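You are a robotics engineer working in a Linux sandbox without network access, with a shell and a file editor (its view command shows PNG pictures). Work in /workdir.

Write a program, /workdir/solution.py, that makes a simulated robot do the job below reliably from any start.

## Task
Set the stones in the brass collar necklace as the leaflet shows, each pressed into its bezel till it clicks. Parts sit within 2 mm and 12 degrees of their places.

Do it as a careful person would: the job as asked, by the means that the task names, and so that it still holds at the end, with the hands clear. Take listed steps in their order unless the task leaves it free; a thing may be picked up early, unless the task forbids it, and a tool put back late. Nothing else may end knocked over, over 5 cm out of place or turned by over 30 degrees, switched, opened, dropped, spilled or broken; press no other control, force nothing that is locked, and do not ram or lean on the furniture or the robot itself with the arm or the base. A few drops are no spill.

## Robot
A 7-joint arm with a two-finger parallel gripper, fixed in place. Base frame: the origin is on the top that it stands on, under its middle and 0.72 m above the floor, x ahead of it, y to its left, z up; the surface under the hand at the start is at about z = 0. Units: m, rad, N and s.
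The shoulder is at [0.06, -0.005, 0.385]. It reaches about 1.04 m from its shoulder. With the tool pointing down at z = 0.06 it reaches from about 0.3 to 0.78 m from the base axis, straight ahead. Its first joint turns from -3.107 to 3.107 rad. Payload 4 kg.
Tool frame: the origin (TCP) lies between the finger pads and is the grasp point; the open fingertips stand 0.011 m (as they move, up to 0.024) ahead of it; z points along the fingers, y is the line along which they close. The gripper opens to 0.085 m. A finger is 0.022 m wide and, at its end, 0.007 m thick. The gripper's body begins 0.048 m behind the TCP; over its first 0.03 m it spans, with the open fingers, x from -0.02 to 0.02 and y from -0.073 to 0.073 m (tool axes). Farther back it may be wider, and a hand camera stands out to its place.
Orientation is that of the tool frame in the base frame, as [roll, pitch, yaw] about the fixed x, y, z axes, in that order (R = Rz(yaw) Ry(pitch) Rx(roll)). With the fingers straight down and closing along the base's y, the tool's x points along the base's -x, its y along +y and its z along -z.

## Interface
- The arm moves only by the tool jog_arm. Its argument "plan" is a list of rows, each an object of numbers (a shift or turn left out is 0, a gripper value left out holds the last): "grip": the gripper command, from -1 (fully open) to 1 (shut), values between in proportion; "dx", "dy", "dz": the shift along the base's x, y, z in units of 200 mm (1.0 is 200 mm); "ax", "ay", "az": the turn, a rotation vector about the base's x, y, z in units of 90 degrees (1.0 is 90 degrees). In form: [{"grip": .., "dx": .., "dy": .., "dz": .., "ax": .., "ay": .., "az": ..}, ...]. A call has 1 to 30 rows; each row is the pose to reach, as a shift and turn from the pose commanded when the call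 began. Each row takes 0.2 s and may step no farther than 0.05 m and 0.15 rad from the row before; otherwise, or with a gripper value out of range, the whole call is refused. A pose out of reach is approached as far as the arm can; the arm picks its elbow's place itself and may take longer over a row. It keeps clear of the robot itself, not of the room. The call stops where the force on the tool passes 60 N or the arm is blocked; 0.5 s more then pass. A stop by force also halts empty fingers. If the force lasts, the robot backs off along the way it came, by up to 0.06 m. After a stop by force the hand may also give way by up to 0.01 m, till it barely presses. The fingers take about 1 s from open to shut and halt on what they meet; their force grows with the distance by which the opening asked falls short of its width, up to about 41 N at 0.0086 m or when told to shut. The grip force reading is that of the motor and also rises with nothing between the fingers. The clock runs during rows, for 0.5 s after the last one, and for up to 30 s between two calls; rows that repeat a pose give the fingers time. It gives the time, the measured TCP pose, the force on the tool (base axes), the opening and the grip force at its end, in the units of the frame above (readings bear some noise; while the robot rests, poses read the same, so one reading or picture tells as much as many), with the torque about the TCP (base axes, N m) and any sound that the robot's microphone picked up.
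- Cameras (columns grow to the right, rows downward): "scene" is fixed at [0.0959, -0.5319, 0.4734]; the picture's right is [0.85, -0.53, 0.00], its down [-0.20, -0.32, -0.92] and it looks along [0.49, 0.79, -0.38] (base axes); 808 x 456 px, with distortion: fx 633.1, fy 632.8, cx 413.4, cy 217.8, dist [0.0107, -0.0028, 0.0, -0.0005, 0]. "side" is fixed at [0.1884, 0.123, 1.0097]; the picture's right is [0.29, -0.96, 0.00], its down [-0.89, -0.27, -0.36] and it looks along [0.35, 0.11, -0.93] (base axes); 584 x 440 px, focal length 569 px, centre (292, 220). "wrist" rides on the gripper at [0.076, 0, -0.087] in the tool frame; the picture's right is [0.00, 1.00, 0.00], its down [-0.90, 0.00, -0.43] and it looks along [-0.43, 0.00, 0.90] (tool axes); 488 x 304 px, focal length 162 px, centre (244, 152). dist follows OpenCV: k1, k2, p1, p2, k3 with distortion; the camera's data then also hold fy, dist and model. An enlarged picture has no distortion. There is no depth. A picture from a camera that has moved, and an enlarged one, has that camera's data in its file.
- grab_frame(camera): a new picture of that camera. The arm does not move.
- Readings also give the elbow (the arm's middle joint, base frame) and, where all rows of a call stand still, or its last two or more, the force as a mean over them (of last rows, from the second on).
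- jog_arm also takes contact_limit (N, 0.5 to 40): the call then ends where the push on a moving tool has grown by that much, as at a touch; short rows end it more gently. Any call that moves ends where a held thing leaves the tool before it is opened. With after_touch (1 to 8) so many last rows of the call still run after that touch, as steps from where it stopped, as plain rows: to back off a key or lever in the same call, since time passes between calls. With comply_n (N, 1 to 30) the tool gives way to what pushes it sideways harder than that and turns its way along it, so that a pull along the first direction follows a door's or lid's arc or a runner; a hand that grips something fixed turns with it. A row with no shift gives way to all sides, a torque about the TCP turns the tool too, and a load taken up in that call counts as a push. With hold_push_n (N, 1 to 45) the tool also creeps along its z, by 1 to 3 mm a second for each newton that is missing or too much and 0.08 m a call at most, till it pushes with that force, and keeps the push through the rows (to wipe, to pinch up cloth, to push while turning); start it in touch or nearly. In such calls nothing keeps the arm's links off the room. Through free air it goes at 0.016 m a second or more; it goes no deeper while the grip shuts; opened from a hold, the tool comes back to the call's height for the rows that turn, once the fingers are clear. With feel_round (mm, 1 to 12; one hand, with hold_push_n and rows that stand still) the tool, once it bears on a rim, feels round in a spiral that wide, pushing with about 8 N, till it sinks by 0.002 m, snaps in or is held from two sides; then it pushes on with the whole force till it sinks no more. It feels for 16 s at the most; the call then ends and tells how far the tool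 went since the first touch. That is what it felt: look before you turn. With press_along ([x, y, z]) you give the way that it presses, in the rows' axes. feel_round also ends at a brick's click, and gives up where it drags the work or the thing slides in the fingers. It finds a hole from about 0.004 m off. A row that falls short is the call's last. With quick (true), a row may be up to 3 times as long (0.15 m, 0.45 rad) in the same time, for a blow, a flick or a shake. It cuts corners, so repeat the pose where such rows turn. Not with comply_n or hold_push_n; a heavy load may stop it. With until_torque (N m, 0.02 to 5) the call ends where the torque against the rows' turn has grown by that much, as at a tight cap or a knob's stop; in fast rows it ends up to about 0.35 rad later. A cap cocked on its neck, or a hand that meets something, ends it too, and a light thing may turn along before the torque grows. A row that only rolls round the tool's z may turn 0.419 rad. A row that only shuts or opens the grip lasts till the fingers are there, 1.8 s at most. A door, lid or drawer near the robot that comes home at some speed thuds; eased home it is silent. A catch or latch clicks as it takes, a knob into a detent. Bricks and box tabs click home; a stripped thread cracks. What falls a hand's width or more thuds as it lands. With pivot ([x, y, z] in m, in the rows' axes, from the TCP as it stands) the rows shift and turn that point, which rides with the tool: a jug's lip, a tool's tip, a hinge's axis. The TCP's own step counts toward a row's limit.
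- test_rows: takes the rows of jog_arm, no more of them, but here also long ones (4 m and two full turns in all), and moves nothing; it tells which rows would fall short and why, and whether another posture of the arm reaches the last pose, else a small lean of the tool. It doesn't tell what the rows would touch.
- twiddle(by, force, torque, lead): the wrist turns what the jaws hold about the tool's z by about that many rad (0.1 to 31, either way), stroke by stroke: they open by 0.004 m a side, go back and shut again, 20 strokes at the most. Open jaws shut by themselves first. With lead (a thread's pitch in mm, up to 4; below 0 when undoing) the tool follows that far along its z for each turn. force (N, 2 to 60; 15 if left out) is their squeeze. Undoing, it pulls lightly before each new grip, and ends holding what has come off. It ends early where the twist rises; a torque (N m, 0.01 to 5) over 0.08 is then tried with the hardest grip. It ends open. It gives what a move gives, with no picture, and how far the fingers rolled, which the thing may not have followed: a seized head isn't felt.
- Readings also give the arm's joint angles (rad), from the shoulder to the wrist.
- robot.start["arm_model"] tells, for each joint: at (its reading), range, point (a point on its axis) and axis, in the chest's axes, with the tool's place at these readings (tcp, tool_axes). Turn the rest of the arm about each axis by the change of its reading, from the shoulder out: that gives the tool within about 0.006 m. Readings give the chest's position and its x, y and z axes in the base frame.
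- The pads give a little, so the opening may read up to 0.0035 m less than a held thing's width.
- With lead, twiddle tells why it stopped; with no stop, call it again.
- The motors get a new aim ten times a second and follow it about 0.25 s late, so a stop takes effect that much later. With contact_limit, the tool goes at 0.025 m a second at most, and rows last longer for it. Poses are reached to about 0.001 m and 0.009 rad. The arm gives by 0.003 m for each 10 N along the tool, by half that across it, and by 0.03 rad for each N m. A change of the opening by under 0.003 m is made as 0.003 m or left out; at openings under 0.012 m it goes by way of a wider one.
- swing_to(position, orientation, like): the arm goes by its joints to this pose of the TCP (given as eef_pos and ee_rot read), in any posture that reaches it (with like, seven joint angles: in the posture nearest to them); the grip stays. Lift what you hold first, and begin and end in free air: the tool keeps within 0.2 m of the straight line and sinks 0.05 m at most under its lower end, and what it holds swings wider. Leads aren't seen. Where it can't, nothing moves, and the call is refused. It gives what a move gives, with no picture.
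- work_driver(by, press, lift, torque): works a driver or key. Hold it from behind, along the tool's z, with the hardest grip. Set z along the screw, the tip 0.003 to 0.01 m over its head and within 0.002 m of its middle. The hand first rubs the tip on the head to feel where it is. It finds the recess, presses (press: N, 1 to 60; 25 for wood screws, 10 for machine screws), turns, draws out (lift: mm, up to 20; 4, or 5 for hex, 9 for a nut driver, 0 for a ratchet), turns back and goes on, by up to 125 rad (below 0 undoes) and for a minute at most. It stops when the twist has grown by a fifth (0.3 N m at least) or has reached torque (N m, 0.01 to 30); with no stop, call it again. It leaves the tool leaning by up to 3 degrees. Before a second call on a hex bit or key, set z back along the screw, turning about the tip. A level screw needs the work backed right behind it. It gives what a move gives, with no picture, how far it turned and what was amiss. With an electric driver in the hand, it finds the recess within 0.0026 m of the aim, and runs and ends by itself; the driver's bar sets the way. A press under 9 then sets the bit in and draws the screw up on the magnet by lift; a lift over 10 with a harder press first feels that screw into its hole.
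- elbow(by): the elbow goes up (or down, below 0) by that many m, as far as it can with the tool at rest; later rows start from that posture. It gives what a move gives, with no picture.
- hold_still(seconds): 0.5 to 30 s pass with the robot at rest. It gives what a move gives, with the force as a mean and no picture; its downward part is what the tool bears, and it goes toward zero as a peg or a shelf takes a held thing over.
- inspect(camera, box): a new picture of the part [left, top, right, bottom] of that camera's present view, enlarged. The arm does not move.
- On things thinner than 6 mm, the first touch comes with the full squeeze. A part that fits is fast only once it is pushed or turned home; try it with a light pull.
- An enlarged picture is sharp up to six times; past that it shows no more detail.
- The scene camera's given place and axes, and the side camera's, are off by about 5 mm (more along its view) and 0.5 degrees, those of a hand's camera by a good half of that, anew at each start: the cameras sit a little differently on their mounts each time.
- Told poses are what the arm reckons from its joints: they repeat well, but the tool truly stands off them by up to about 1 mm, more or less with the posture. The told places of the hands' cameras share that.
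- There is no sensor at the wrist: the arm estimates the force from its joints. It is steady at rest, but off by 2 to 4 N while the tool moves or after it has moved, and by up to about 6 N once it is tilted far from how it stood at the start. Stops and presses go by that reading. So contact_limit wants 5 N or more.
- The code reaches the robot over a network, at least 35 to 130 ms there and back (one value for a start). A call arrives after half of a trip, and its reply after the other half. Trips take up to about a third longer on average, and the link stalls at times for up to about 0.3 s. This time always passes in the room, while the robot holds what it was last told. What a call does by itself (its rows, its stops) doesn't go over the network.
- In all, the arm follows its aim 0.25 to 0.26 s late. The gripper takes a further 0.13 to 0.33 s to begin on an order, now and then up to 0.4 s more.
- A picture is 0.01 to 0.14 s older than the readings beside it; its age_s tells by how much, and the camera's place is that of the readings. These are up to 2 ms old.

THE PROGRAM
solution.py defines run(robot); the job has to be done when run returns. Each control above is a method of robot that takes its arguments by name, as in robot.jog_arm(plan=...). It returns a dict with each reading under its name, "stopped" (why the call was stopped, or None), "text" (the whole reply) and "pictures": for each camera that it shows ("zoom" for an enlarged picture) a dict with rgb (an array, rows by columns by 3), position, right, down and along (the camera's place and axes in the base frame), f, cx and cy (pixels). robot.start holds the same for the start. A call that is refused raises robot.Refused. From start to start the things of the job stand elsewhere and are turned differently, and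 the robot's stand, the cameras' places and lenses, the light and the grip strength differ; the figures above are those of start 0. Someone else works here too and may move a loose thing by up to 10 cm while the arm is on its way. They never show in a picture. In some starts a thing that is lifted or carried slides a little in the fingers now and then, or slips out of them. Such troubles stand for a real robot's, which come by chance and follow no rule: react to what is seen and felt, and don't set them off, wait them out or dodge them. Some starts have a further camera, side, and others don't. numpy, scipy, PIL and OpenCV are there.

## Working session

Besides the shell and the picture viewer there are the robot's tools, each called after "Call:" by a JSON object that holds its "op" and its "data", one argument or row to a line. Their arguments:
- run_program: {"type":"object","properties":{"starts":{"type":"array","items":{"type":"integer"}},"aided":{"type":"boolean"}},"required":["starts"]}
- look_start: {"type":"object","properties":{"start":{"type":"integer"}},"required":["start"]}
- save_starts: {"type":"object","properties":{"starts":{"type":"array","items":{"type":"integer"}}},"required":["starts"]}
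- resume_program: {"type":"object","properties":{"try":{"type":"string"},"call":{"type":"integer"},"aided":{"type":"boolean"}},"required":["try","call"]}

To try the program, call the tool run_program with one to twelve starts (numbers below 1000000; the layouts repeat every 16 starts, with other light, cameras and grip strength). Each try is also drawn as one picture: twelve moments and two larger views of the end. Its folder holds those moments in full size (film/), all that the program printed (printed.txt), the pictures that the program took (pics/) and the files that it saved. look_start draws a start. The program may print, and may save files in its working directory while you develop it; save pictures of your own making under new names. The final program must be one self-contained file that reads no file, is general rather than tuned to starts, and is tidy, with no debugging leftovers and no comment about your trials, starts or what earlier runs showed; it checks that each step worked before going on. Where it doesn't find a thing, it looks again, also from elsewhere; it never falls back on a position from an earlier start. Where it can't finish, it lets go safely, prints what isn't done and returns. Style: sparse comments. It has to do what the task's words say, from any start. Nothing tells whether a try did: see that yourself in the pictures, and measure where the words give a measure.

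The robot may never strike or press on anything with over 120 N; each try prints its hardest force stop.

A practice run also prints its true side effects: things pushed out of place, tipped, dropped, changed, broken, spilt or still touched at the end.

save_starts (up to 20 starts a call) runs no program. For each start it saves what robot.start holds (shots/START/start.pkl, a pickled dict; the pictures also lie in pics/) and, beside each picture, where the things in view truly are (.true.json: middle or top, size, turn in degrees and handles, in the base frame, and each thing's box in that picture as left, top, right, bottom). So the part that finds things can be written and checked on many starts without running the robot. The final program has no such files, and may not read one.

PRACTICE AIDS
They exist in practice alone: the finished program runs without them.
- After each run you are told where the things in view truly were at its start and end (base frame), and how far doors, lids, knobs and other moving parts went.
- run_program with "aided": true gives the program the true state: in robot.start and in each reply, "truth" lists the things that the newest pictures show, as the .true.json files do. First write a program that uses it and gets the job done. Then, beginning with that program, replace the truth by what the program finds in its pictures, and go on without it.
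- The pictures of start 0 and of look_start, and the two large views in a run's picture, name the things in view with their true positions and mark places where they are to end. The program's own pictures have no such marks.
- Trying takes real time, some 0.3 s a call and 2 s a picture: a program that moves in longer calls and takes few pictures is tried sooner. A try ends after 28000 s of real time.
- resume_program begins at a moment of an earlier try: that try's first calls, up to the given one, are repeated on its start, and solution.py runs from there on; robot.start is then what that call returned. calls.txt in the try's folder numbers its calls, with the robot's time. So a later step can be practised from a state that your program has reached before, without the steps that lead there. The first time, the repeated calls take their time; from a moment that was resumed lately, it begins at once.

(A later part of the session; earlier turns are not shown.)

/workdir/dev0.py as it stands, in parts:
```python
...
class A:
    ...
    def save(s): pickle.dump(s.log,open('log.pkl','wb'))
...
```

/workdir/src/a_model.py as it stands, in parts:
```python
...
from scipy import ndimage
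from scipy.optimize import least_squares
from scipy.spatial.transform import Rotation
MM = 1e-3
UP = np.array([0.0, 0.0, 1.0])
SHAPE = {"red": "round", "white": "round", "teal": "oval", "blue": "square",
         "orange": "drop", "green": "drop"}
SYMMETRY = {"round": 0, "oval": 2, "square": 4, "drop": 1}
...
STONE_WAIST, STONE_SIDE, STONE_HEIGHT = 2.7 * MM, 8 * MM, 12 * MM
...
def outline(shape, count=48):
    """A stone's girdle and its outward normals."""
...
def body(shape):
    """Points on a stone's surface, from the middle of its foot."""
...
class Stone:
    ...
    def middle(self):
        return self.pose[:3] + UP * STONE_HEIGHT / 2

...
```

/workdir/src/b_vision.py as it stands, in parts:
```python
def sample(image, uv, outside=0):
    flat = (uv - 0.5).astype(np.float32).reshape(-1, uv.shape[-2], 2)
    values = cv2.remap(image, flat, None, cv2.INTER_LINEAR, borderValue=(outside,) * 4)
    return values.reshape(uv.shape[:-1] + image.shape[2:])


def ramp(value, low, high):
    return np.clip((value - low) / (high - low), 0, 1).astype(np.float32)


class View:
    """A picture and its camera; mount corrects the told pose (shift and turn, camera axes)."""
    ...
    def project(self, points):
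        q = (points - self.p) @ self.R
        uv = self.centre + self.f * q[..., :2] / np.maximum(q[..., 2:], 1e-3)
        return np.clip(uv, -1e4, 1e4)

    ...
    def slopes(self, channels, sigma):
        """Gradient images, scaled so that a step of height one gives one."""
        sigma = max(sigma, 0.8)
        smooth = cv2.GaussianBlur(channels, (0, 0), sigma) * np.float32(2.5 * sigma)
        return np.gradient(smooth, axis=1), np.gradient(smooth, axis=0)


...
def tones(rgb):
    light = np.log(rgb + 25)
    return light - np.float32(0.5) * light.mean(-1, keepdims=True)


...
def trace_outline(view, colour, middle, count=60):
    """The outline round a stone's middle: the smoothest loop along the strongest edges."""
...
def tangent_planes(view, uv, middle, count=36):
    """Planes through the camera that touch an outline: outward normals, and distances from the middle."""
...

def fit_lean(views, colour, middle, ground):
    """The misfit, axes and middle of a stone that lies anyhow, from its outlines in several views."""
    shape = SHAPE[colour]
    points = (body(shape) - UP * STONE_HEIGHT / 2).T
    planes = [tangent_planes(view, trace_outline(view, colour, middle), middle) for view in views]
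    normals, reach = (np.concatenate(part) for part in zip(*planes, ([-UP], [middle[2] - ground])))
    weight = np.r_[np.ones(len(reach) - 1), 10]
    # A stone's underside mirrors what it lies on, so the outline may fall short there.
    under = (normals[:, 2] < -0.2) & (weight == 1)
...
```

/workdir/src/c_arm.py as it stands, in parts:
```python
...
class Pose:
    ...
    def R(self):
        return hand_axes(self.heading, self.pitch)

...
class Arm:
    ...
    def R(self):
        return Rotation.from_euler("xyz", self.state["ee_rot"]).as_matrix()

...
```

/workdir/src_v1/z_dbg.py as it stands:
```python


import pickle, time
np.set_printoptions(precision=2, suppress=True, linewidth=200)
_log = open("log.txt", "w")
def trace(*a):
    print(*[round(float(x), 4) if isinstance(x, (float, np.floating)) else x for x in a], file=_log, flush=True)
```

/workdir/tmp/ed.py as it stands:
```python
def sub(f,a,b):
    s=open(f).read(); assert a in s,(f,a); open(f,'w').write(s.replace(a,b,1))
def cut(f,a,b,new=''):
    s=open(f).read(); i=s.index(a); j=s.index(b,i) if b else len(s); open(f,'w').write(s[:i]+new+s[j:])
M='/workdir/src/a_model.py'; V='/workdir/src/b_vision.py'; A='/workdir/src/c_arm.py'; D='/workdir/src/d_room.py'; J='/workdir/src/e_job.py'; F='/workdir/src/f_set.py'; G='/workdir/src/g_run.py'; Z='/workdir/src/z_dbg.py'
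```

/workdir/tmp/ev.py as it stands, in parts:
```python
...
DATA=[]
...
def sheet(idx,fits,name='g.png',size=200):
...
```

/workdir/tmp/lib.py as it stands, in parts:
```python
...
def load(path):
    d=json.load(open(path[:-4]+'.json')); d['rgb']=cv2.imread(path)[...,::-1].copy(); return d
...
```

View /workdir/tmp/g.png

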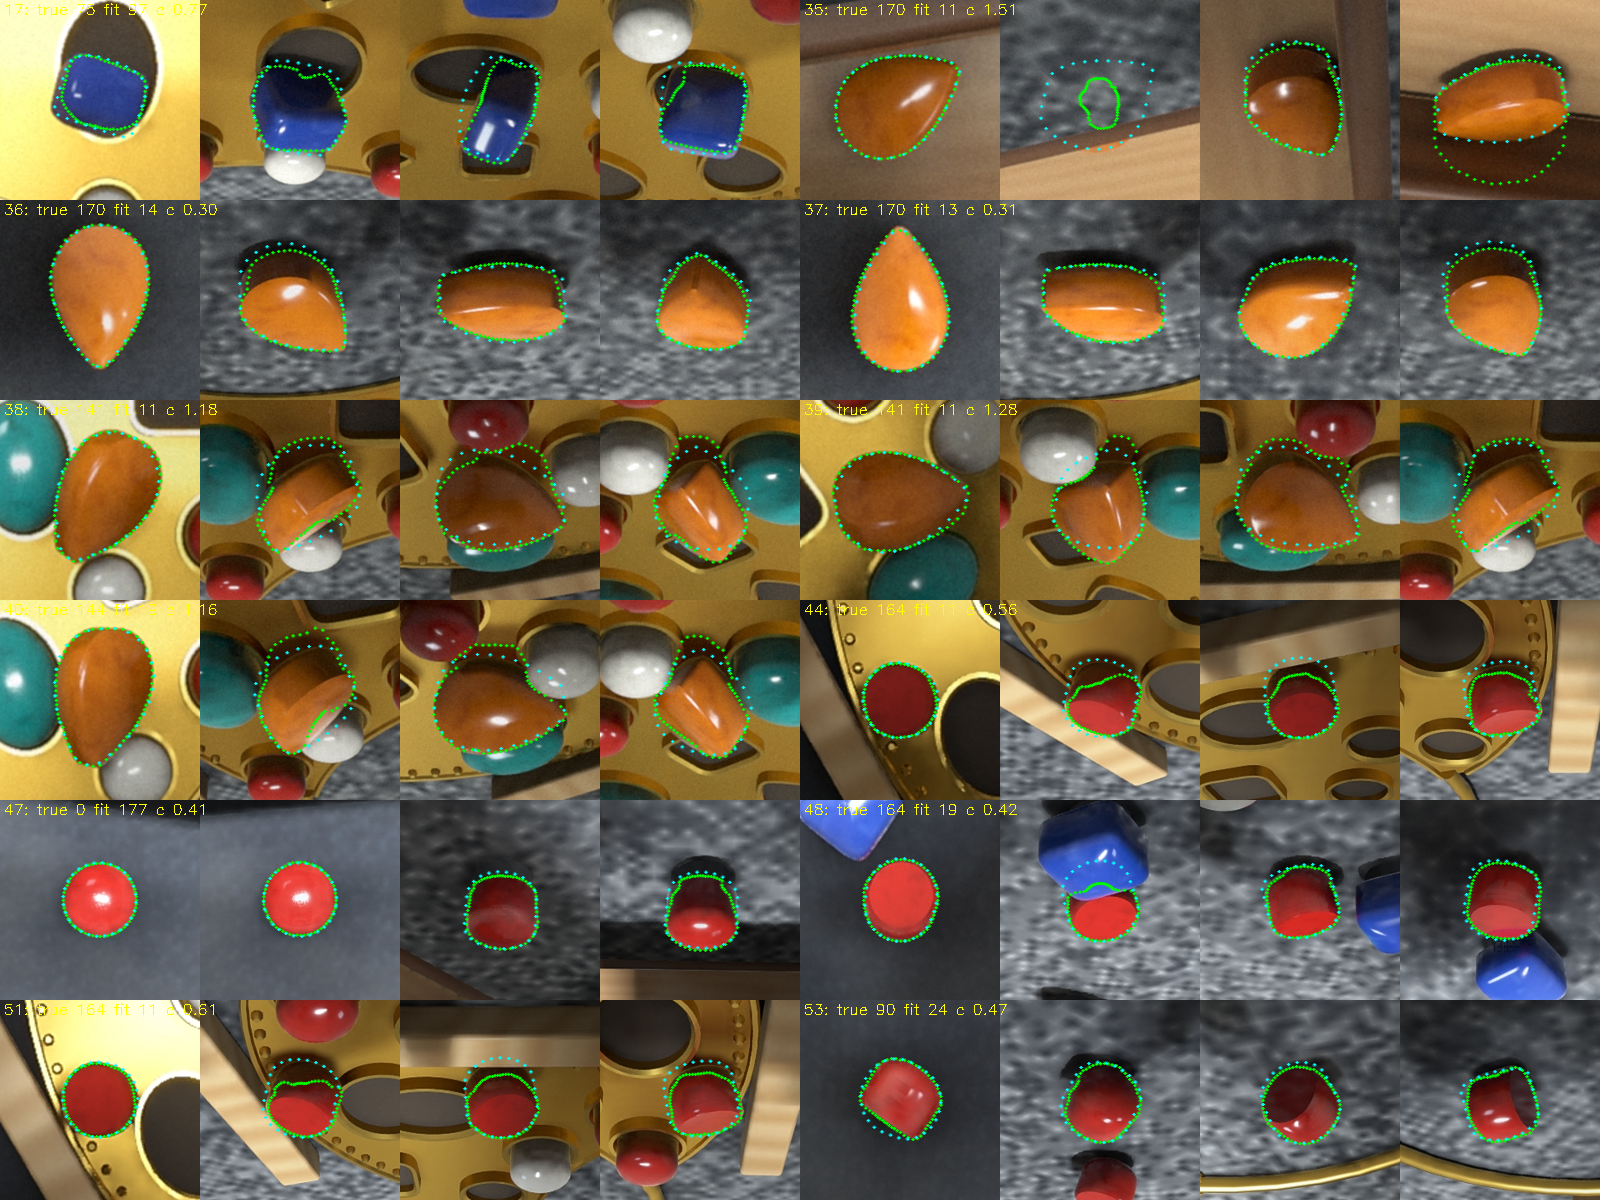

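```bash
cd /workdir/tmp; cp -r ../src ../src_v2; cat > e6.py <<'EOF'
exec(open('/workdir/tmp/ed.py').read())
cut(V,'def fit_lean(',None,'''def crease_evidence(view, shape, axes, middle):
    """How well the picture shows the foot's sharp rim, where that would cross the stone's face."""
    girdle, normals = outline(shape)
    rim = middle + (girdle - normals * 0.25 * MM - UP * (STONE_HEIGHT / 2 - 0.25 * MM)) @ axes.T
    sight = (view.p - middle) / np.linalg.norm(view.p - middle)
    shown = ramp(normals @ axes.T @ sight, 0.1, 0.3) * ramp(-axes[:, 2] @ sight, 0.1, 0.3)
    if not shown.any():
        return 0.0
    uv, scale = view.project(rim), view.scale(middle)
    across = (np.roll(uv, -1, 0) - np.roll(uv, 1, 0))[:, ::-1] * [1, -1]
    across /= np.linalg.norm(across, axis=1)[:, None] + 1e-9
    at = uv + across * (np.arange(-1.0, 1.01, 0.1) * MM * scale)[:, None, None]
    sharp, soft = (sum(sample(slope, at) * across[:, [k]] for k, slope in enumerate(view.slopes(tones(view.rgb), blur * scale))) / blur
                   for blur in (0.15 * MM, 0.8 * MM))
    step = np.linalg.norm(sharp - soft, axis=-1) * 0.15 * MM
    step = ndimage.maximum_filter1d(step, 5, axis=0)
    return float(((step / (step + P['c0']) - 0.5) @ shown).max() / len(shown))


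P = dict(sag=0.6, c0=0.06, kc=1.0, under=0.15, scale=0.35, ks=0.0)


def fit_lean(views, colour, middle, ground, flat=False):
    """The misfit, axes and middle of a stone that lies anyhow, from its outlines in several views."""
    shape = SHAPE[colour]
    points = (body(shape) - UP * STONE_HEIGHT / 2).T
    planes = [tangent_planes(view, trace_outline(view, colour, middle), middle) for view in views]
    normals, reach = (np.concatenate(part) for part in zip(*planes, ([-UP], [middle[2] - ground])))
    weight = np.r_[np.ones(len(reach) - 1), 10]
    # A stone's underside mirrors what it lies on, so the outline may fall short there.
    under = (normals[:, 2] < -0.2) & (weight == 1)
    # Besides the stone's own shift, each view may be off a little.
    offsets = block_diag(*(plane[0] @ view.R[:, :2] for view, plane in zip(views, planes)), np.zeros((1, 0)))
    design = np.c_[normals, offsets]
    prior = np.r_[np.zeros(3), np.full(offsets.shape[1], P['sag'])]

    def best_of(turns):
        gaps = (reach - (np.float32(normals) @ np.float32(turns.as_matrix() @ points)).max(-1)) / (P['scale'] * MM)
        trust = np.broadcast_to(weight, gaps.shape)
        for _ in range(5):
            weighted = design.T * trust[:, None]
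            shifts = np.linalg.solve(weighted @ design + np.diag(prior), weighted @ gaps[..., None])[..., 0]
            errors = gaps - shifts @ design.T
            sure = np.where((errors < 0) & under, P['under'], 1)
            trust = weight * sure / (1 + errors ** 2)
        costs = ((sure * np.log1p(errors ** 2)) @ weight + shifts ** 2 @ prior) / weight.sum()
        best = int(costs.argmin())
        return costs[best], turns[best], middle + shifts[best, :3] * P['scale'] * MM

    spins = np.arange(0, 360 / SYMMETRY[shape], 30) if SYMMETRY[shape] else [0]
    around = np.array(list(product((-1, 0, 1), repeat=3)))
    fits = []
    for tilt in range(0, 181, 30):
        fit = best_of(Rotation.from_euler("ZYZ", list(product(range(0, 360, 30), [tilt], spins)), degrees=True))
        for step in (0.2, 0.15, 0.1, 0.05, 0.025):
            fit = best_of(Rotation.from_rotvec(around * step) * fit[1])
        fits.append((fit[0], fit[1].as_matrix(), fit[2], [crease_evidence(view, shape, fit[1].as_matrix(), fit[2]) for view in views]))
    return fits
''')
sub(M,'from scipy.optimize','from scipy.linalg import block_diag\nfrom scipy.optimize')
EOF
python3 e6.py
cat > ev2.py <<'EOF'
exec(open("/workdir/tmp/ev.py").read().split("\nif __name__")[0])
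def choose(fits,d,kc,ks):
    def cost(f):
        t=tilt(f[1]); return f[0]-kc*sum(f[3])+ks*(not d[7])*(8<t<80)
    return min(fits,key=cost)
if __name__=='__main__':
    from multiprocessing import Pool
    for a in sys.argv[1:]:
        P.update(eval('dict(%s)'%a))
        allf=Pool(2).map(one,range(len(DATA)))
        pickle.dump(allf,open('allf.pkl','wb'))
        print(a,P)
        for kc in (0,0.3,0.6,1,2):
            print('  kc',kc,[sum(abs(tilt(choose(f,d,kc,ks)[1])-d[5]['tilt'])>20 for f,d in zip(allf,DATA)) for ks in (0,0.1,0.3)])
EOF
time python3 ev2.py "sag=100" "sag=3" "sag=0.6" "sag=3,under=0.4"
```

```text
sag=100 {'sag': 100, 'c0': 0.06, 'kc': 1.0, 'under': 0.15, 'scale': 0.35, 'ks': 0.0}
  kc 0 [np.int64(27), np.int64(20), np.int64(19)]
  kc 0.3 [np.int64(18), np.int64(16), np.int64(16)]
  kc 0.6 [np.int64(17), np.int64(17), np.int64(17)]
  kc 1 [np.int64(15), np.int64(15), np.int64(15)]
  kc 2 [np.int64(21), np.int64(21), np.int64(21)]
sag=3 {'sag': 3, 'c0': 0.06, 'kc': 1.0, 'under': 0.15, 'scale': 0.35, 'ks': 0.0}
  kc 0 [np.int64(29), np.int64(23), np.int64(23)]
  kc 0.3 [np.int64(22), np.int64(21), np.int64(21)]
  kc 0.6 [np.int64(17), np.int64(18), np.int64(18)]
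  kc 1 [np.int64(13), np.int64(14), np.int64(14)]
  kc 2 [np.int64(17), np.int64(18), np.int64(18)]
sag=0.6 {'sag': 0.6, 'c0': 0.06, 'kc': 1.0, 'under': 0.15, 'scale': 0.35, 'ks': 0.0}
  kc 0 [np.int64(26), np.int64(23), np.int64(23)]
  kc 0.3 [np.int64(19), np.int64(20), np.int64(20)]
  kc 0.6 [np.int64(16), np.int64(17), np.int64(17)]
  kc 1 [np.int64(14), np.int64(15), np.int64(15)]
  kc 2 [np.int64(12), np.int64(12), np.int64(12)]
sag=3,under=0.4 {'sag': 3, 'c0': 0.06, 'kc': 1.0, 'under': 0.4, 'scale': 0.35, 'ks': 0.0}
  kc 0 [np.int64(26), np.int64(22), np.int64(22)]
  kc 0.3 [np.int64(23), np.int64(23), np.int64(23)]
  kc 0.6 [np.int64(18), np.int64(19), np.int64(19)]
  kc 1 [np.int64(14), np.int64(15), np.int64(15)]
  kc 2 [np.int64(17), np.int64(17), np.int64(17)]
real	3m18.774s
user	6m8.818s
sys	0m1.637s
```

```bash
cd /workdir/tmp; python3 ev2.py "sag=1" ; cat > ev3.py <<'EOF'
exec(open("/workdir/tmp/ev2.py").read().split("\nif __name__")[0])
allf=pickle.load(open('allf.pkl','rb'))
kc,ks=float(sys.argv[1]),float(sys.argv[2])
fits=[choose(f,d,kc,ks) for f,d in zip(allf,DATA)]
bad=[i for i,f in enumerate(fits) if abs(tilt(f[1])-DATA[i][5]['tilt'])>20]
for i in bad:
    print(i,DATA[i][0],DATA[i][5]['tilt'],'p'*int(DATA[i][7]),[(round(tilt(f[1])),round(float(f[0]),2),round(sum(f[3]),2)) for f in allf[i]])
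print(DATA[0][5])
sheet(bad[:14],fits)
EOF
python3 ev3.py 1 0
```

```text
sag=1 {'sag': 1, 'c0': 0.06, 'kc': 1.0, 'under': 0.15, 'scale': 0.35, 'ks': 0.0}
  kc 0 [np.int64(27), np.int64(23), np.int64(23)]
  kc 0.3 [np.int64(19), np.int64(20), np.int64(20)]
  kc 0.6 [np.int64(18), np.int64(19), np.int64(19)]
  kc 1 [np.int64(13), np.int64(14), np.int64(14)]
  kc 2 [np.int64(13), np.int64(13), np.int64(13)]
17 blue 75 p [(20, 1.45, 0.0), (21, 1.45, 0.0), (86, 0.79, 0.01), (97, 0.69, 0.0), (95, 0.69, 0.0), (174, 1.37, 0.01), (173, 1.37, 0.02)]
22 blue 90  [(0, 2.38, 0.0), (50, 2.6, -0.01), (63, 2.58, -0.04), (74, 2.57, -0.06), (140, 2.53, -0.13), (134, 2.5, 0.03), (176, 2.57, -0.12)]
23 blue 90  [(0, 2.53, 0.0), (2, 2.53, 0.0), (45, 2.67, 0.0), (74, 2.69, -0.06), (136, 2.64, -0.2), (147, 2.51, 0.05), (146, 2.51, 0.05)]
38 orange 141 p [(12, 1.12, 0.0), (13, 1.11, 0.0), (32, 1.47, 0.0), (57, 1.62, -0.03), (149, 1.27, 0.11), (169, 1.24, -0.03), (163, 1.25, 0.01)]
44 red 164 p [(9, 0.35, 0.0), (9, 0.35, 0.0), (89, 0.82, -0.07), (90, 0.82, -0.01), (90, 0.82, -0.01), (174, 0.51, 0.06), (174, 0.51, 0.06)]
47 red 0  [(4, 0.42, 0.0), (5, 0.42, 0.0), (72, 0.75, 0.0), (71, 0.76, 0.0), (110, 0.82, -0.2), (175, 0.27, 0.06), (175, 0.27, 0.06)]
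51 red 164 p [(8, 0.4, 0.0), (8, 0.4, 0.0), (90, 0.83, -0.06), (90, 0.81, -0.05), (90, 0.83, -0.05), (175, 0.54, 0.04), (176, 0.54, 0.02)]
79 teal 0 p [(8, 0.57, 0.0), (7, 0.57, 0.0), (55, 1.01, -0.0), (54, 1.02, -0.0), (123, 1.09, -0.13), (179, 0.48, 0.08), (180, 0.48, 0.08)]
83 orange 0  [(17, 0.54, 0.0), (17, 0.54, 0.0), (30, 0.65, 0.0), (120, 1.05, -0.15), (150, 0.69, 0.01), (173, 0.34, 0.05), (173, 0.34, 0.05)]
86 orange 0 p [(11, 0.6, 0.0), (10, 0.6, 0.0), (48, 1.3, -0.01), (59, 1.36, 0.01), (151, 1.26, -0.17), (179, 0.57, 0.04), (179, 0.57, 0.04)]
87 orange 0 p [(10, 0.52, 0.0), (10, 0.52, 0.0), (38, 1.2, -0.0), (59, 1.36, 0.02), (133, 1.27, -0.17), (180, 0.38, 0.05), (180, 0.38, 0.05)]
134 red 88 p [(6, 0.78, 0.0), (7, 0.78, 0.0), (90, 0.87, 0.06), (90, 0.87, 0.01), (90, 0.98, 0.02), (180, 0.86, -0.1), (180, 0.86, -0.1)]
180 orange 18 p [(16, 0.56, 0.0), (15, 0.56, 0.0), (31, 0.99, 0.0), (59, 1.36, -0.02), (149, 1.01, -0.01), (164, 0.61, 0.11), (165, 0.61, 0.08)]
{'name': 'red round stone', 'centre': [0.58, 0.344, 0.031], 'size': [0.014, 0.014, 0.012], 'yaw': -137.0, 'tilt': 90, 'foot_top_z': [0.023, 0.039]}
```

View /workdir/tmp/g.png

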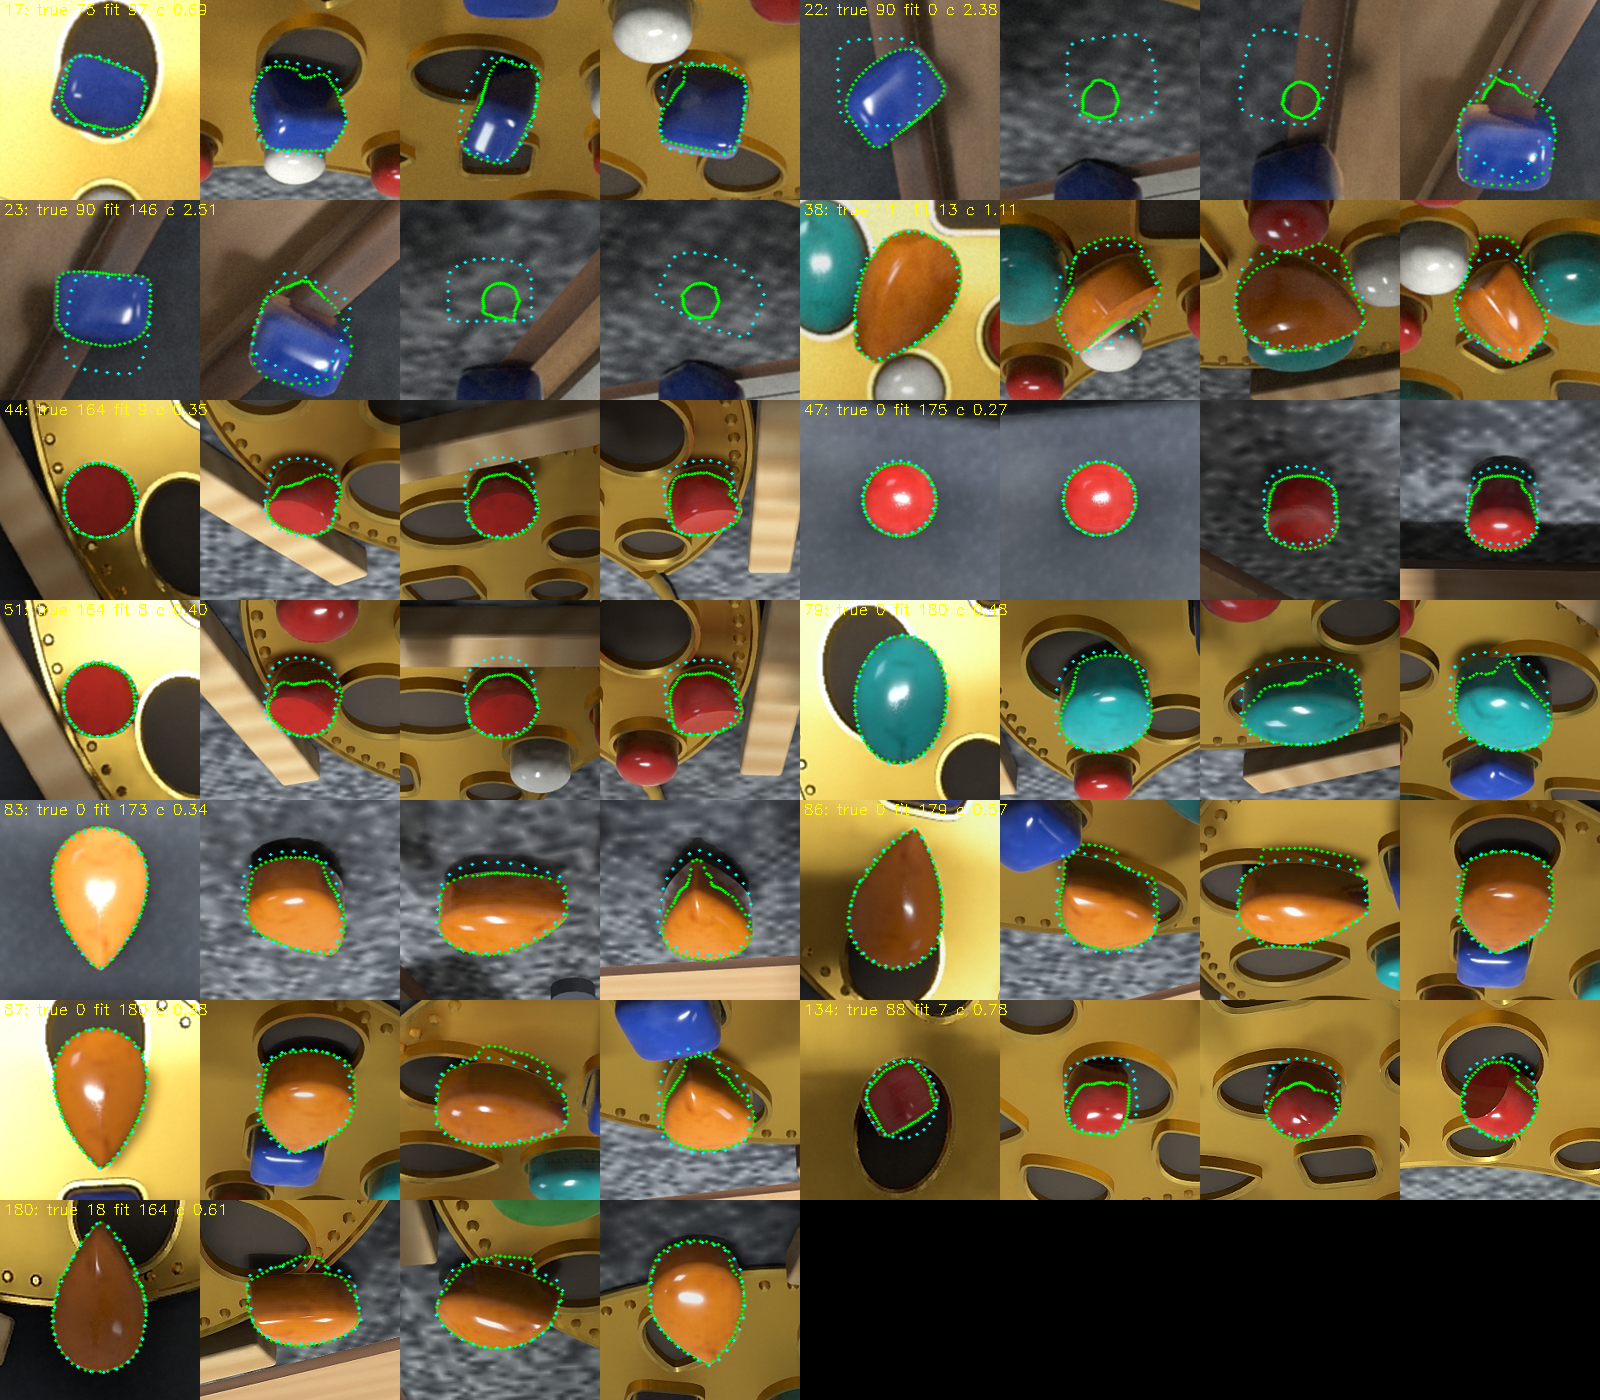

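```bash
cd /workdir/tmp; cat > ev4.py <<'EOF'
exec(open("/workdir/tmp/ev2.py").read().split("\nif __name__")[0])
allf=pickle.load(open('allf.pkl','rb'))
def crease(view, shape, axes, middle, b0,b1,k,c0):
    girdle, normals = outline(shape)
    rim = middle + (girdle - normals * 0.25 * MM - UP * (STONE_HEIGHT / 2 - 0.25 * MM)) @ axes.T
    sight = (view.p - middle) / np.linalg.norm(view.p - middle)
    shown = ramp(normals @ axes.T @ sight, 0.1, 0.3) * ramp(-axes[:, 2] @ sight, 0.1, 0.3)
    if not shown.any():
        return 0.0
    uv, scale = view.project(rim), view.scale(middle)
    across = (np.roll(uv, -1, 0) - np.roll(uv, 1, 0))[:, ::-1] * [1, -1]
    across /= np.linalg.norm(across, axis=1)[:, None] + 1e-9
    at = uv + across * (np.arange(-1.2, 1.21, 0.1) * MM * scale)[:, None, None]
    key=(id(view),b0,b1)
    if key not in C: C[key]=[view.slopes(tones(view.rgb), blur *MM* scale) for blur in (b0,b1)]
    sharp, soft = (np.linalg.norm(sum(sample(slope, at) * across[:, [k]] for k, slope in enumerate(S)),axis=-1) / max(blur,0.8/scale/MM)
                   for blur,S in zip((b0,b1),C[key]))
    step = np.maximum(sharp - k*soft,0) * b0
    step = ndimage.maximum_filter1d(step, 5, axis=0)
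    return float(((step / (step + c0) - 0.5) @ shown).max() / len(shown))
def surface(shape):
    girdle,normals=outline(shape)
    P_=[];N=[]
    for z in (1.5,3,4.5,6,7.5): P_.append(girdle+UP*z*MM); N.append(normals)
    r=np.sum(girdle*normals,1)[:,None]
    for a in np.radians([10,22,34,46,58,70]):
        P_.append(girdle*np.cos(a)+UP*(8+4*np.sin(a))*MM); n=normals*np.cos(a)/r+UP*np.sin(a)/(4*MM); N.append(n/np.linalg.norm(n,axis=1)[:,None])
    for k in (0.25,0.5,0.68,0.85): P_.append(girdle*k); N.append(-UP+0*normals)
    return np.vstack(P_)-UP*6*MM,np.vstack(N)
def shading(view,shape,axes,middle):
    p,n=surface(shape); p=p@axes.T+middle; n=n@axes.T
    sight=(view.p-middle)/np.linalg.norm(view.p-middle)
    w=ramp(n@sight,0.3,0.6)
    key=(id(view),'l')
    if key not in C: C[key]=np.log(cv2.GaussianBlur(view.rgb,(0,0),1).max(-1)+15)
    I=sample(C[key],view.project(p))
    A=np.c_[np.ones(len(n)),n]; t=w.copy()
    for _ in range(4):
        x=np.linalg.solve((A.T*t)@A+np.eye(4)*1e-2,(A.T*t)@I); e=(I-A@x)/0.04; t=w/(1+e*e)
    return float(w@np.log1p(e*e)/w.sum())
SET=[(0.15,0.4,1.0,0.02),(0.15,0.4,1.2,0.02),(0.15,0.4,1.3,0.01),(0.15,0.4,1.5,0.01),(0.2,0.5,1.3,0.01),(0.2,0.5,1.3,0.005),(0.2,0.5,1.5,0.005)]
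def feats(i):
    global C; C={}
    d=DATA[i]; views=[View(p,d[2]) for p in d[1]]; sh=SHAPE[d[0]]
    return [[sum(crease(v,sh,f[1],f[2],*s) for v in views) for s in SET]+[-np.mean([shading(v,sh,f[1],f[2]) for v in views])] for f in allf[i]]
from multiprocessing import Pool
Fs=np.array(Pool(2).map(feats,range(len(DATA)))); np.save('Fs.npy',Fs)
cost=np.array([[f[0] for f in a] for a in allf]); T=np.array([[tilt(f[1]) for f in a] for a in allf]); true=np.array([d[5]['tilt'] for d in DATA])
def bad(c): return np.nonzero(abs(T[np.arange(len(T)),c.argmin(1)]-true)>25)[0]
for j,s in enumerate(SET+['shade']):
    print(s,[len(bad(cost-k*Fs[...,j])) for k in (0,0.3,0.6,1,1.5,2,3,5)])
for j,s in enumerate(SET):
    print(s,[[len(bad(cost-k*Fs[...,j]-m*Fs[...,-1])) for k in (0.6,1,2)] for m in (0.3,0.6,1)])
EOF
time python3 ev4.py
```

```text
(0.15, 0.4, 1.0, 0.02) [26, 19, 16, 12, 17, 32, 49, 61]
(0.15, 0.4, 1.2, 0.02) [26, 18, 17, 16, 17, 16, 15, 17]
(0.15, 0.4, 1.3, 0.01) [26, 19, 16, 15, 13, 9, 10, 12]
(0.15, 0.4, 1.5, 0.01) [26, 22, 19, 21, 23, 24, 26, 28]
(0.2, 0.5, 1.3, 0.01) [26, 20, 14, 8, 8, 9, 11, 16]
(0.2, 0.5, 1.3, 0.005) [26, 17, 12, 8, 10, 20, 32, 44]
(0.2, 0.5, 1.5, 0.005) [26, 19, 17, 12, 11, 10, 12, 14]
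shade [26, 20, 21, 20, 20, 21, 22, 24]
(0.15, 0.4, 1.0, 0.02) [[18, 15, 22], [16, 17, 21], [16, 16, 21]]
(0.15, 0.4, 1.2, 0.02) [[17, 16, 15], [17, 16, 15], [18, 17, 16]]
(0.15, 0.4, 1.3, 0.01) [[16, 16, 13], [16, 15, 15], [18, 16, 15]]
(0.15, 0.4, 1.5, 0.01) [[18, 16, 19], [19, 18, 20], [20, 19, 17]]
(0.2, 0.5, 1.3, 0.01) [[15, 12, 9], [14, 14, 10], [16, 15, 13]]
(0.2, 0.5, 1.3, 0.005) [[12, 10, 13], [15, 12, 13], [16, 13, 11]]
(0.2, 0.5, 1.5, 0.005) [[16, 12, 10], [18, 16, 13], [18, 18, 14]]
real	0m27.714s
user	0m38.743s
sys	0m10.789s
```

```bash
cd /workdir; python3 tmp/story.py runs/026_start2 runs/026_start3 runs/026_start4 runs/026_start5 | cut -c1-700
```

```text
===== runs/026_start2
61 red [-66.2 4.2]: | G DROP(-120,-62) s1 | ex87/90 g(-0.1>1.0) pd | ex0/0 G OK
181 white [-48.1 -13.9]: | g(0.1>0.1) pd | G DROP(-33,4) s1 | ex165/164 g(-0.5>1.0) w0.0/15 LOST s1 | ex133/131 g(-0.6>0.2) s1 | ex87/90 g(-0.1>1.0) pd | ex0/0 G OK
400 red [-25.3 -25.5]: | G DROP(-85,-31) s1 | ex91/90 g(-0.3>1.0) pd | ex3/0 G OK
521 white [ 0. -29.5]: | G DROP(0,-27) s1 | ex1/0 G OK
598 red [ 25.3 -25.5]: | G DROP(27,-23) s1 | ex7/20p g(0.0>0.0) pd | G OK
690 white [ 48.1 -13.9]: | g(0.1>0.1) pd | G DROP(44,-14) s1 | ex1/0 G OK
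785 red [66.2 4.2]: | G DROP(65,8) s1 | ex1/0 G OK
865 teal [-65.7 -38.1]: | G DROP(-135,-75) s1 | ex0/0 G OK
944 blue [-34.5 -53.9]: | g(0.3>0.3) pd | G DROP(-28,-44) s3 | ex90/90p g(0.5>-0.8) pd | ex1/0 G LOST s3 | ex94/75p | G OK
1144 teal [ 0. -59.5]: | g(-0.5>-0.5) pd | G DROP(-5,11) s1 | ex2/0 G nobez nobez nobez nobez nobez pd | G nobez nobez nobez nobez nobez pd | G nobez nobez nobez nobez nobez pd | G nobez nobez nobez nobez nobez pd | G nobez nobez nobez nobez nobez pd | G nobez nobez nobez nobez nobez pd | G nobez nobez nobez nobez nobez pd | G nobez nobez nobez nobez nobez pd | G nobez nobez nobez nobez nobez pd | G nobez nobez nobez nobez nobez pd
1802 blue [ 34.5 -53.9]: | ex97/75p g(-0.1>1.0) pd | ex180/180 g(-0.6>1.0) pd | ex89/90 g(-0.3>1.0) pd | ex1/0 G DROP(98,14) s1 | ex179/180 g(-0.6>1.0) TF LOST s3 | ex99!/90 nog | ex0!/90 nog | ex83!/90 nog s1 | ex84!/90 nog s1 | ex147!/90 nog s1 | ex78!/90 nog s1 | ex77!/90 nog
2238 teal [ 65.7 -38.1]: | G DROP(66,-41) s1 | ex11/17p | g(-0.3>-0.3) pd | G nobez nobez nobez nobez nobez pd | G nobez nobez nobez TF LOST s1 | ex179/180 g(-0.6>0.9) TF LOST s1 | ex180/180 g(-0.6>1.0) pd | ex90/90 g(-0.3>1.0) pd | ex0/0 G nobez nobez nobez nobez nobez pd | G nobez nobez nobez nobez nobez pd | G nobez nobez nobez nobez nobez pd | G nobez nobez nobez nobez nobez pd
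2843 teal [ 0. -59.5]: | G OK s4
2888 blue [ 34.5 -53.9]: | ex149!/90 nog s1 | ex81!/90 nog s1 | ex80!/90 nog s1 | ex147!/90 nog s1 | ex68!/90 nog s1 | ex81!/90 nog s1 | ex73!/90 nog s1 | ex92!/90 nog s1 | ex0!/90 nog s1 | ex0!/90 nog s1 | ex144!/90 nog s1 | ex85!/90 nog
3196 teal [ 65.7 -38.1]: | ex6/9p g(0.0>0.0) pd | G OK s4
3289 blue [ 34.5 -53.9]: | ex3!/90 nog s1 | ex71!/90 nog s1 | ex0!/90 nog s1 | ex104!/90 nog s1 | ex0!/90 nog s1 | ex0!/90 nog s1 | ex81!/90 nog s1 | ex83!/90 nog s2 | ex0!/90 nog s1 | ex75!/90 nog s1 | ex82!/90 nog s1 | ex83!/90 nog s8
3643 orange [-35. -88.]: | ex3/0 G DROP(63,-99) s1 | ex1/0 G OK
3746 green [ 0. -92.2]: | G DROP(-46,-77) s1 | ex5/5 g(0.1>0.1) pd | G OK
3849 orange [ 35. -88.]: | ex2/0 G DROP(69,-81) s1 | ex179/180 g(-0.6>1.0) w0.0/25 LOST s1 | ex11/170 g(0.1>0.1) pd | | ex14/170 G pd | | ex13/170 G LOST s1 | ex11/141p | ex141/141p g(-0.8>0.2) w21.3/26 LOST s1 | ex17/144p g(-0.6>-0.3) pd | ex180/180 g(-0.6>1.0) pd | ex89/90 g(-0.1>1.0) w20.7/24 miss pd | ex2/0 G OK
===== runs/026_start3
 s9
96 red [-66.2 4.2]: | G DROP(-78,-10) s1 | ex11/164p | G OK s4
191 white [-48.1 -13.9]: | G DROP(-137,2) s1 | ex0/0 G OK
267 red [-25.3 -25.5]: | G DROP(147,7) s1 | ex84/90 g(-0.3>1.0) desc | ex177/0 g(-0.6>0.9) TF LOST s1 | ex19/164 g(-0.5>-0.2) pd | ex179/180 g(-0.6>1.0) w0.0/14 LOST s1 | ex167/164 g(-0.5>1.0) w0.0/15 LOST s1 | ex11/164p g(-0.5>-0.5) pd | | ex166/164 g(-0.5>1.0) pd | ex88/90 g(-0.1>1.0) pd | ex4/0 G OK
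664 white [ 0. -29.5]: | g(-0.1>-0.1) pd | G DROP(24,45) s1 | ex167/164 g(-0.5>1.0) miss desc miss | ex167/164 g(-0.5>1.0) w0.0/15 LOST s1 | G OK
822 red [ 25.3 -25.5]: | ex86/90 g(-0.3>1.0) pd | ex4/0 G DROP(24,-20) s2 | ex90/90p g(-0.1>1.0) pd | ex4/0 G OK
1030 white [ 48.1 -13.9]: | ex128/131 s19 | gone s9 | gone s9 | gone s9 | gone s9 | gone s9 | gone s20 | gone s9 | gone s9 | gone s9 | gone s9 | gone
1547 red [66.2 4.2]: | ex21/164 g(0.0>0.4) pd | ex174/180 g(-0.6>0.9) pd | ex88/90 g(-0.1>1.0) pd | ex2/0 G DROP(20,23) s1 | ex26/131 g(-0.5>0.0) pd | ex166/164 g(-0.5>0.9) pd | UNW ex93/90 g(-0.1>1.0) pd | ex1/0 G OK s9
1944 white [ 48.1 -13.9]: | gone s9 | ex82!/0p nog s9 | gone s19 | gone s9 | ex0!/131p nog s9 | gone s9 | gone s9 | gone s9 | gone s9 | gone s9 | gone s9 | gone s9 | gone s9 | gone s9 | gone s9 | gone s15 | gone s9 | gone s9 | gone s21 | gone s9 | ex0!/0p nog s9 | gone s20 | gone s9 | gone
3020 teal [-65.7 -38.1]: | ex2/0 G DROP(-68,-44) s1 | ex3/0 G nobez nobez nobez nobez nobez pd | ex4/0 g(-0.6>-0.6) pd | G nobez nobez nobez nobez nobez pd | G nobez nobez nobez nobez nobez pd | G nobez nobez nobez nobez nobez pd | G nobez nobez nobez nobez nobez pd | G nobez nobez nobez nobez nobez pd | G nobez nobez nobez nobez nobez pd | G nobez nobez nobez nobez nobez pd | G nobez nobez nobez nobez nobez pd | G nobez nobez nobez nobez nobez pd
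3687 blue [-34.5 -53.9]: | G DROP(-175,-8) s1 | ex2/0 G OK
3757 teal [ 0. -59.5]: | G DROP(-76,8) s1 | ex2/0 G OK
3831 blue [ 34.5 -53.9]: | ex0/0 g(-0.5>-0.5) pd | G DROP(34,-51) s1 | ex91/90p g(0.5>-0.8) pd | ex1/0 G OK
3997 teal [ 65.7 -38.1]: | ex5/2p g(0.0>0.0) pd | G DROP(63,-34) s1 | ex177/0p g(-0.6>0.9) TF LOST s1 | ex93/90 g(0.8>-0.8) w11.8/24 pd | ex91/90 g(0.1>-0.8) pd | ex0/0 G OK
4251 teal [-65.7 -38.1]: | G OK s8
4315 orange [-35. -88.]: | ex167/0 g(-0.8>1.0) w0.0/24 LOST s1 | ex8/11 g(-0.8>-0.8) pd | ex1/0 g(-0.5>-0.5) pd | G DROP(-34,-91) s1 | ex13/0p | ex13/0p | ex13/0p s34 | G nobez nobez nobez nobez nobez pd | G nobez nobez nobez nobez nobez pd | G nobez nobez nobez nobez nobez pd | G nobez nobez nobez nobez nobez pd | G nobez nobez nobez nobez nobez pd
4995 green [ 0. -92.2]: | ex2/0 G DROP(-115,-58) s1 | ex90/90 g(-0.1>1.0) w22.4/24 pd | ex1/0 G OK
5145 orange [ 35. -88.]: | G DROP(19,-31) s1 | ex128/49p g(0.6>-0.1) pd | ex90/90 g(-0.3>1.0) pd | ex2/0 G OK s34
5451 orange [-35. -88.]: | ex12/0p s34 | ex11/0p s34 | ex12/0p g(0.0>0.0) pd | G OK
===== runs/026_start4
64 red [-66.2 4.2]: | G DROP(-114,-65) s1 | ex0/0 G OK
144 white [-48.1 -13.9]: | G DROP(-132,2) s1 | ex0/0 G OK
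221 red [-25.3 -25.5]: | G DROP(-31,-32) s1 | ex0/0p g(0.0>0.0) pd | G OK
319 white [ 0. -29.5]: | G DROP(107,-37) s1 | ex164/164 g(-0.3>1.0) pd | ex91/90 g(-0.1>1.0) pd | ex0/0 G OK
500 red [ 25.3 -25.5]: | G DROP(146,-3) s1 | ex0/0 G OK
576 white [ 48.1 -13.9]: | G DROP(-212,-87) s1 | ex130/131 g(-0.8>1.0) w0.0/15 LOST s1 | ex88/90 g(0.5>-0.8) pd | ex0/0 G OK
739 red [66.2 4.2]: | G DROP(133,-46) s1 | ex128/131 g(-0.6>1.0) desc | ex130/131 g(-0.8>1.0) miss w0.0/15 LOST s1 | ex17/164 g(-0.1>-0.4) pd | ex179/180 g(-0.6>0.9) pd | ex90/90 g(-0.1>1.0) pd | ex0/0 G OK
1020 teal [-65.7 -38.1]: | G DROP(-70,-39) s1 | ex2/0p | g(-0.1>-0.1) pd | G nobez nobez nobez nobez nobez pd | G nobez nobez nobez nobez nobez pd | G nobez nobez nobez nobez nobez pd | G nobez nobez nobez nobez nobez pd | G nobez nobez nobez nobez nobez pd | G nobez nobez nobez nobez nobez pd | G nobez nobez nobez nobez nobez pd | G nobez nobez nobez nobez nobez pd | G nobez nobez nobez nobez nobez pd
1561 blue [-34.5 -53.9]: | g(0.1>0.1) pd | G DROP(-119,39) s1 | ex0/0 G OK
1660 teal [ 0. -59.5]: | G DROP(-2,-62) s1 | ex126/134p g(0.8>-0.8) pd | ex0/0 G OK
1778 blue [ 34.5 -53.9]: | G DROP(80,-50) s1 | ex0/0p | ex0/0p | ex0/0p g(-0.1>-0.1) pd | G OK
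1922 teal [ 65.7 -38.1]: | g(-0.3>-0.3) pd | G DROP(43,-22) s1 | ex13/19p | ex13/19p g(0.6>0.6) pd | G OK
2087 teal [-65.7 -38.1]: | ex3/0p | ex2/0p g(0.3>0.3) pd | G OK
2199 orange [-35. -88.]: | ex0/0 G DROP(72,-95) s1 | ex0/0 G OK
2294 green [ 0. -92.2]: | ex1/0 G DROP(-86,-63) s1 | ex12/170 G TF LOST s1 | ex154/138p | ex135/138p g(-0.8>0.1) pd | ex92/90 g(-0.3>1.0) pd | ex0/0 G OK
2551 orange [ 35. -88.]: | G DROP(123,-66) s1 | ex147/147 g(-0.8>0.3) pd | ex88/90 g(-0.3>1.0) TF LOST s1 | ex87/90 g(0.0>1.0) pd | ex1/0 G OK
===== runs/026_start5
60 red [-66.2 4.2]: | G DROP(-66,4) s1 | ex11/90p | G OK
148 white [-48.1 -13.9]: | ex9!/0p nog | G DROP(62,-29) s9 | gone s9 | gone s9 | ex12/90p s9 | gone s9 | gone s20 | miss gone s9 | ex1/0 G OK
598 red [-25.3 -25.5]: | g(-0.3>-0.3) pd | G DROP(-27,-26) s1 | ex10/88p g(0.0>0.0) w11.6/14 miss miss pd miss | ex23/131 g(0.0>-0.4) pd | ex166/164 g(-0.5>0.9) pd | ex92/90 g(-0.1>1.0) pd | ex0/0 G OK s9
914 white [ 0. -29.5]: | gone s9 | ex90/90p g(-0.1>1.0) pd | ex1/0 G DROP(2,3) s5 | ex0/0 G OK
1095 red [ 25.3 -25.5]: | ex0/0 g(-0.3>-0.3) pd | G DROP(9,16) s1 | ex167/164 g(-0.5>0.9) miss w0.0/15 LOST s1 | ex128/131 g(0.0>-0.7) pd | ex90/90 g(-0.1>1.0) pd | ex0/0 G OK
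1318 white [ 48.1 -13.9]: | ex1/0 G DROP(-175,-76) s1 | ex166/164 g(-0.8>0.9) w0.0/15 LOST s1 | ex129/131 | ex130/131 g(0.6>-0.1) pd | ex91/90 g(0.1>-0.8) pd | ex0/0 G OK
1537 red [66.2 4.2]: | ex12/90p | ex90/90p g(0.1>-0.8) pd | ex0/0 G DROP(50,9) s1 | ex90/90 g(0.0>1.0) pd | ex0/0 G OK
1733 teal [-65.7 -38.1]: | ex0/0 G DROP(-145,-95) s1 | ex90/90 g(-0.3>1.0) pd | ex0/0 G OK
1875 blue [-34.5 -53.9]: | ex2/0 G DROP(-38,-55) s1 | ex6/180p | ex6/180p | g(-0.3>-0.3) pd | G OK
2036 teal [ 0. -59.5]: | ex1/0 G DROP(-1,-64) s1 | ex4/0p g(-0.3>-0.3) pd | G OK
2144 blue [ 34.5 -53.9]: | ex124/130p g(-0.6>1.0) pd | ex0/0 G DROP(34,-56) s1 | ex10/18p | ex11/18p s1 | ex11/18p s34
2446 teal [ 65.7 -38.1]: | ex0/0 g(-0.6>-0.6) pd | G DROP(13,20) s1 | ex0/0 G OK s34
2701 blue [ 34.5 -53.9]: | ex8/15p s34 | ex8/15p s34 | ex8/15p gone2 s34 | ex9/15p g(-0.6>-0.6) w17.6/19 pd | ex0/0 G OK
3281 orange [-35. -88.]: | ex1/0 g(-0.5>-0.5) pd | G DROP(-35,-83) s1 | ex15/17 g(-0.3>-0.1) pd | ex0/0 G OK
3428 green [ 0. -92.2]: | G DROP(-1,-100) s1 | ex64/62p g(0.9>-0.2) w21.6/24 pd | ex0/0 G OK
3542 orange [ 35. -88.]: | ex0/0 g(-0.5>-0.5) pd | G DROP(29,-81) s1 | ex15/18p g(-0.1>0.1) pd | ex0/0 G OK
```

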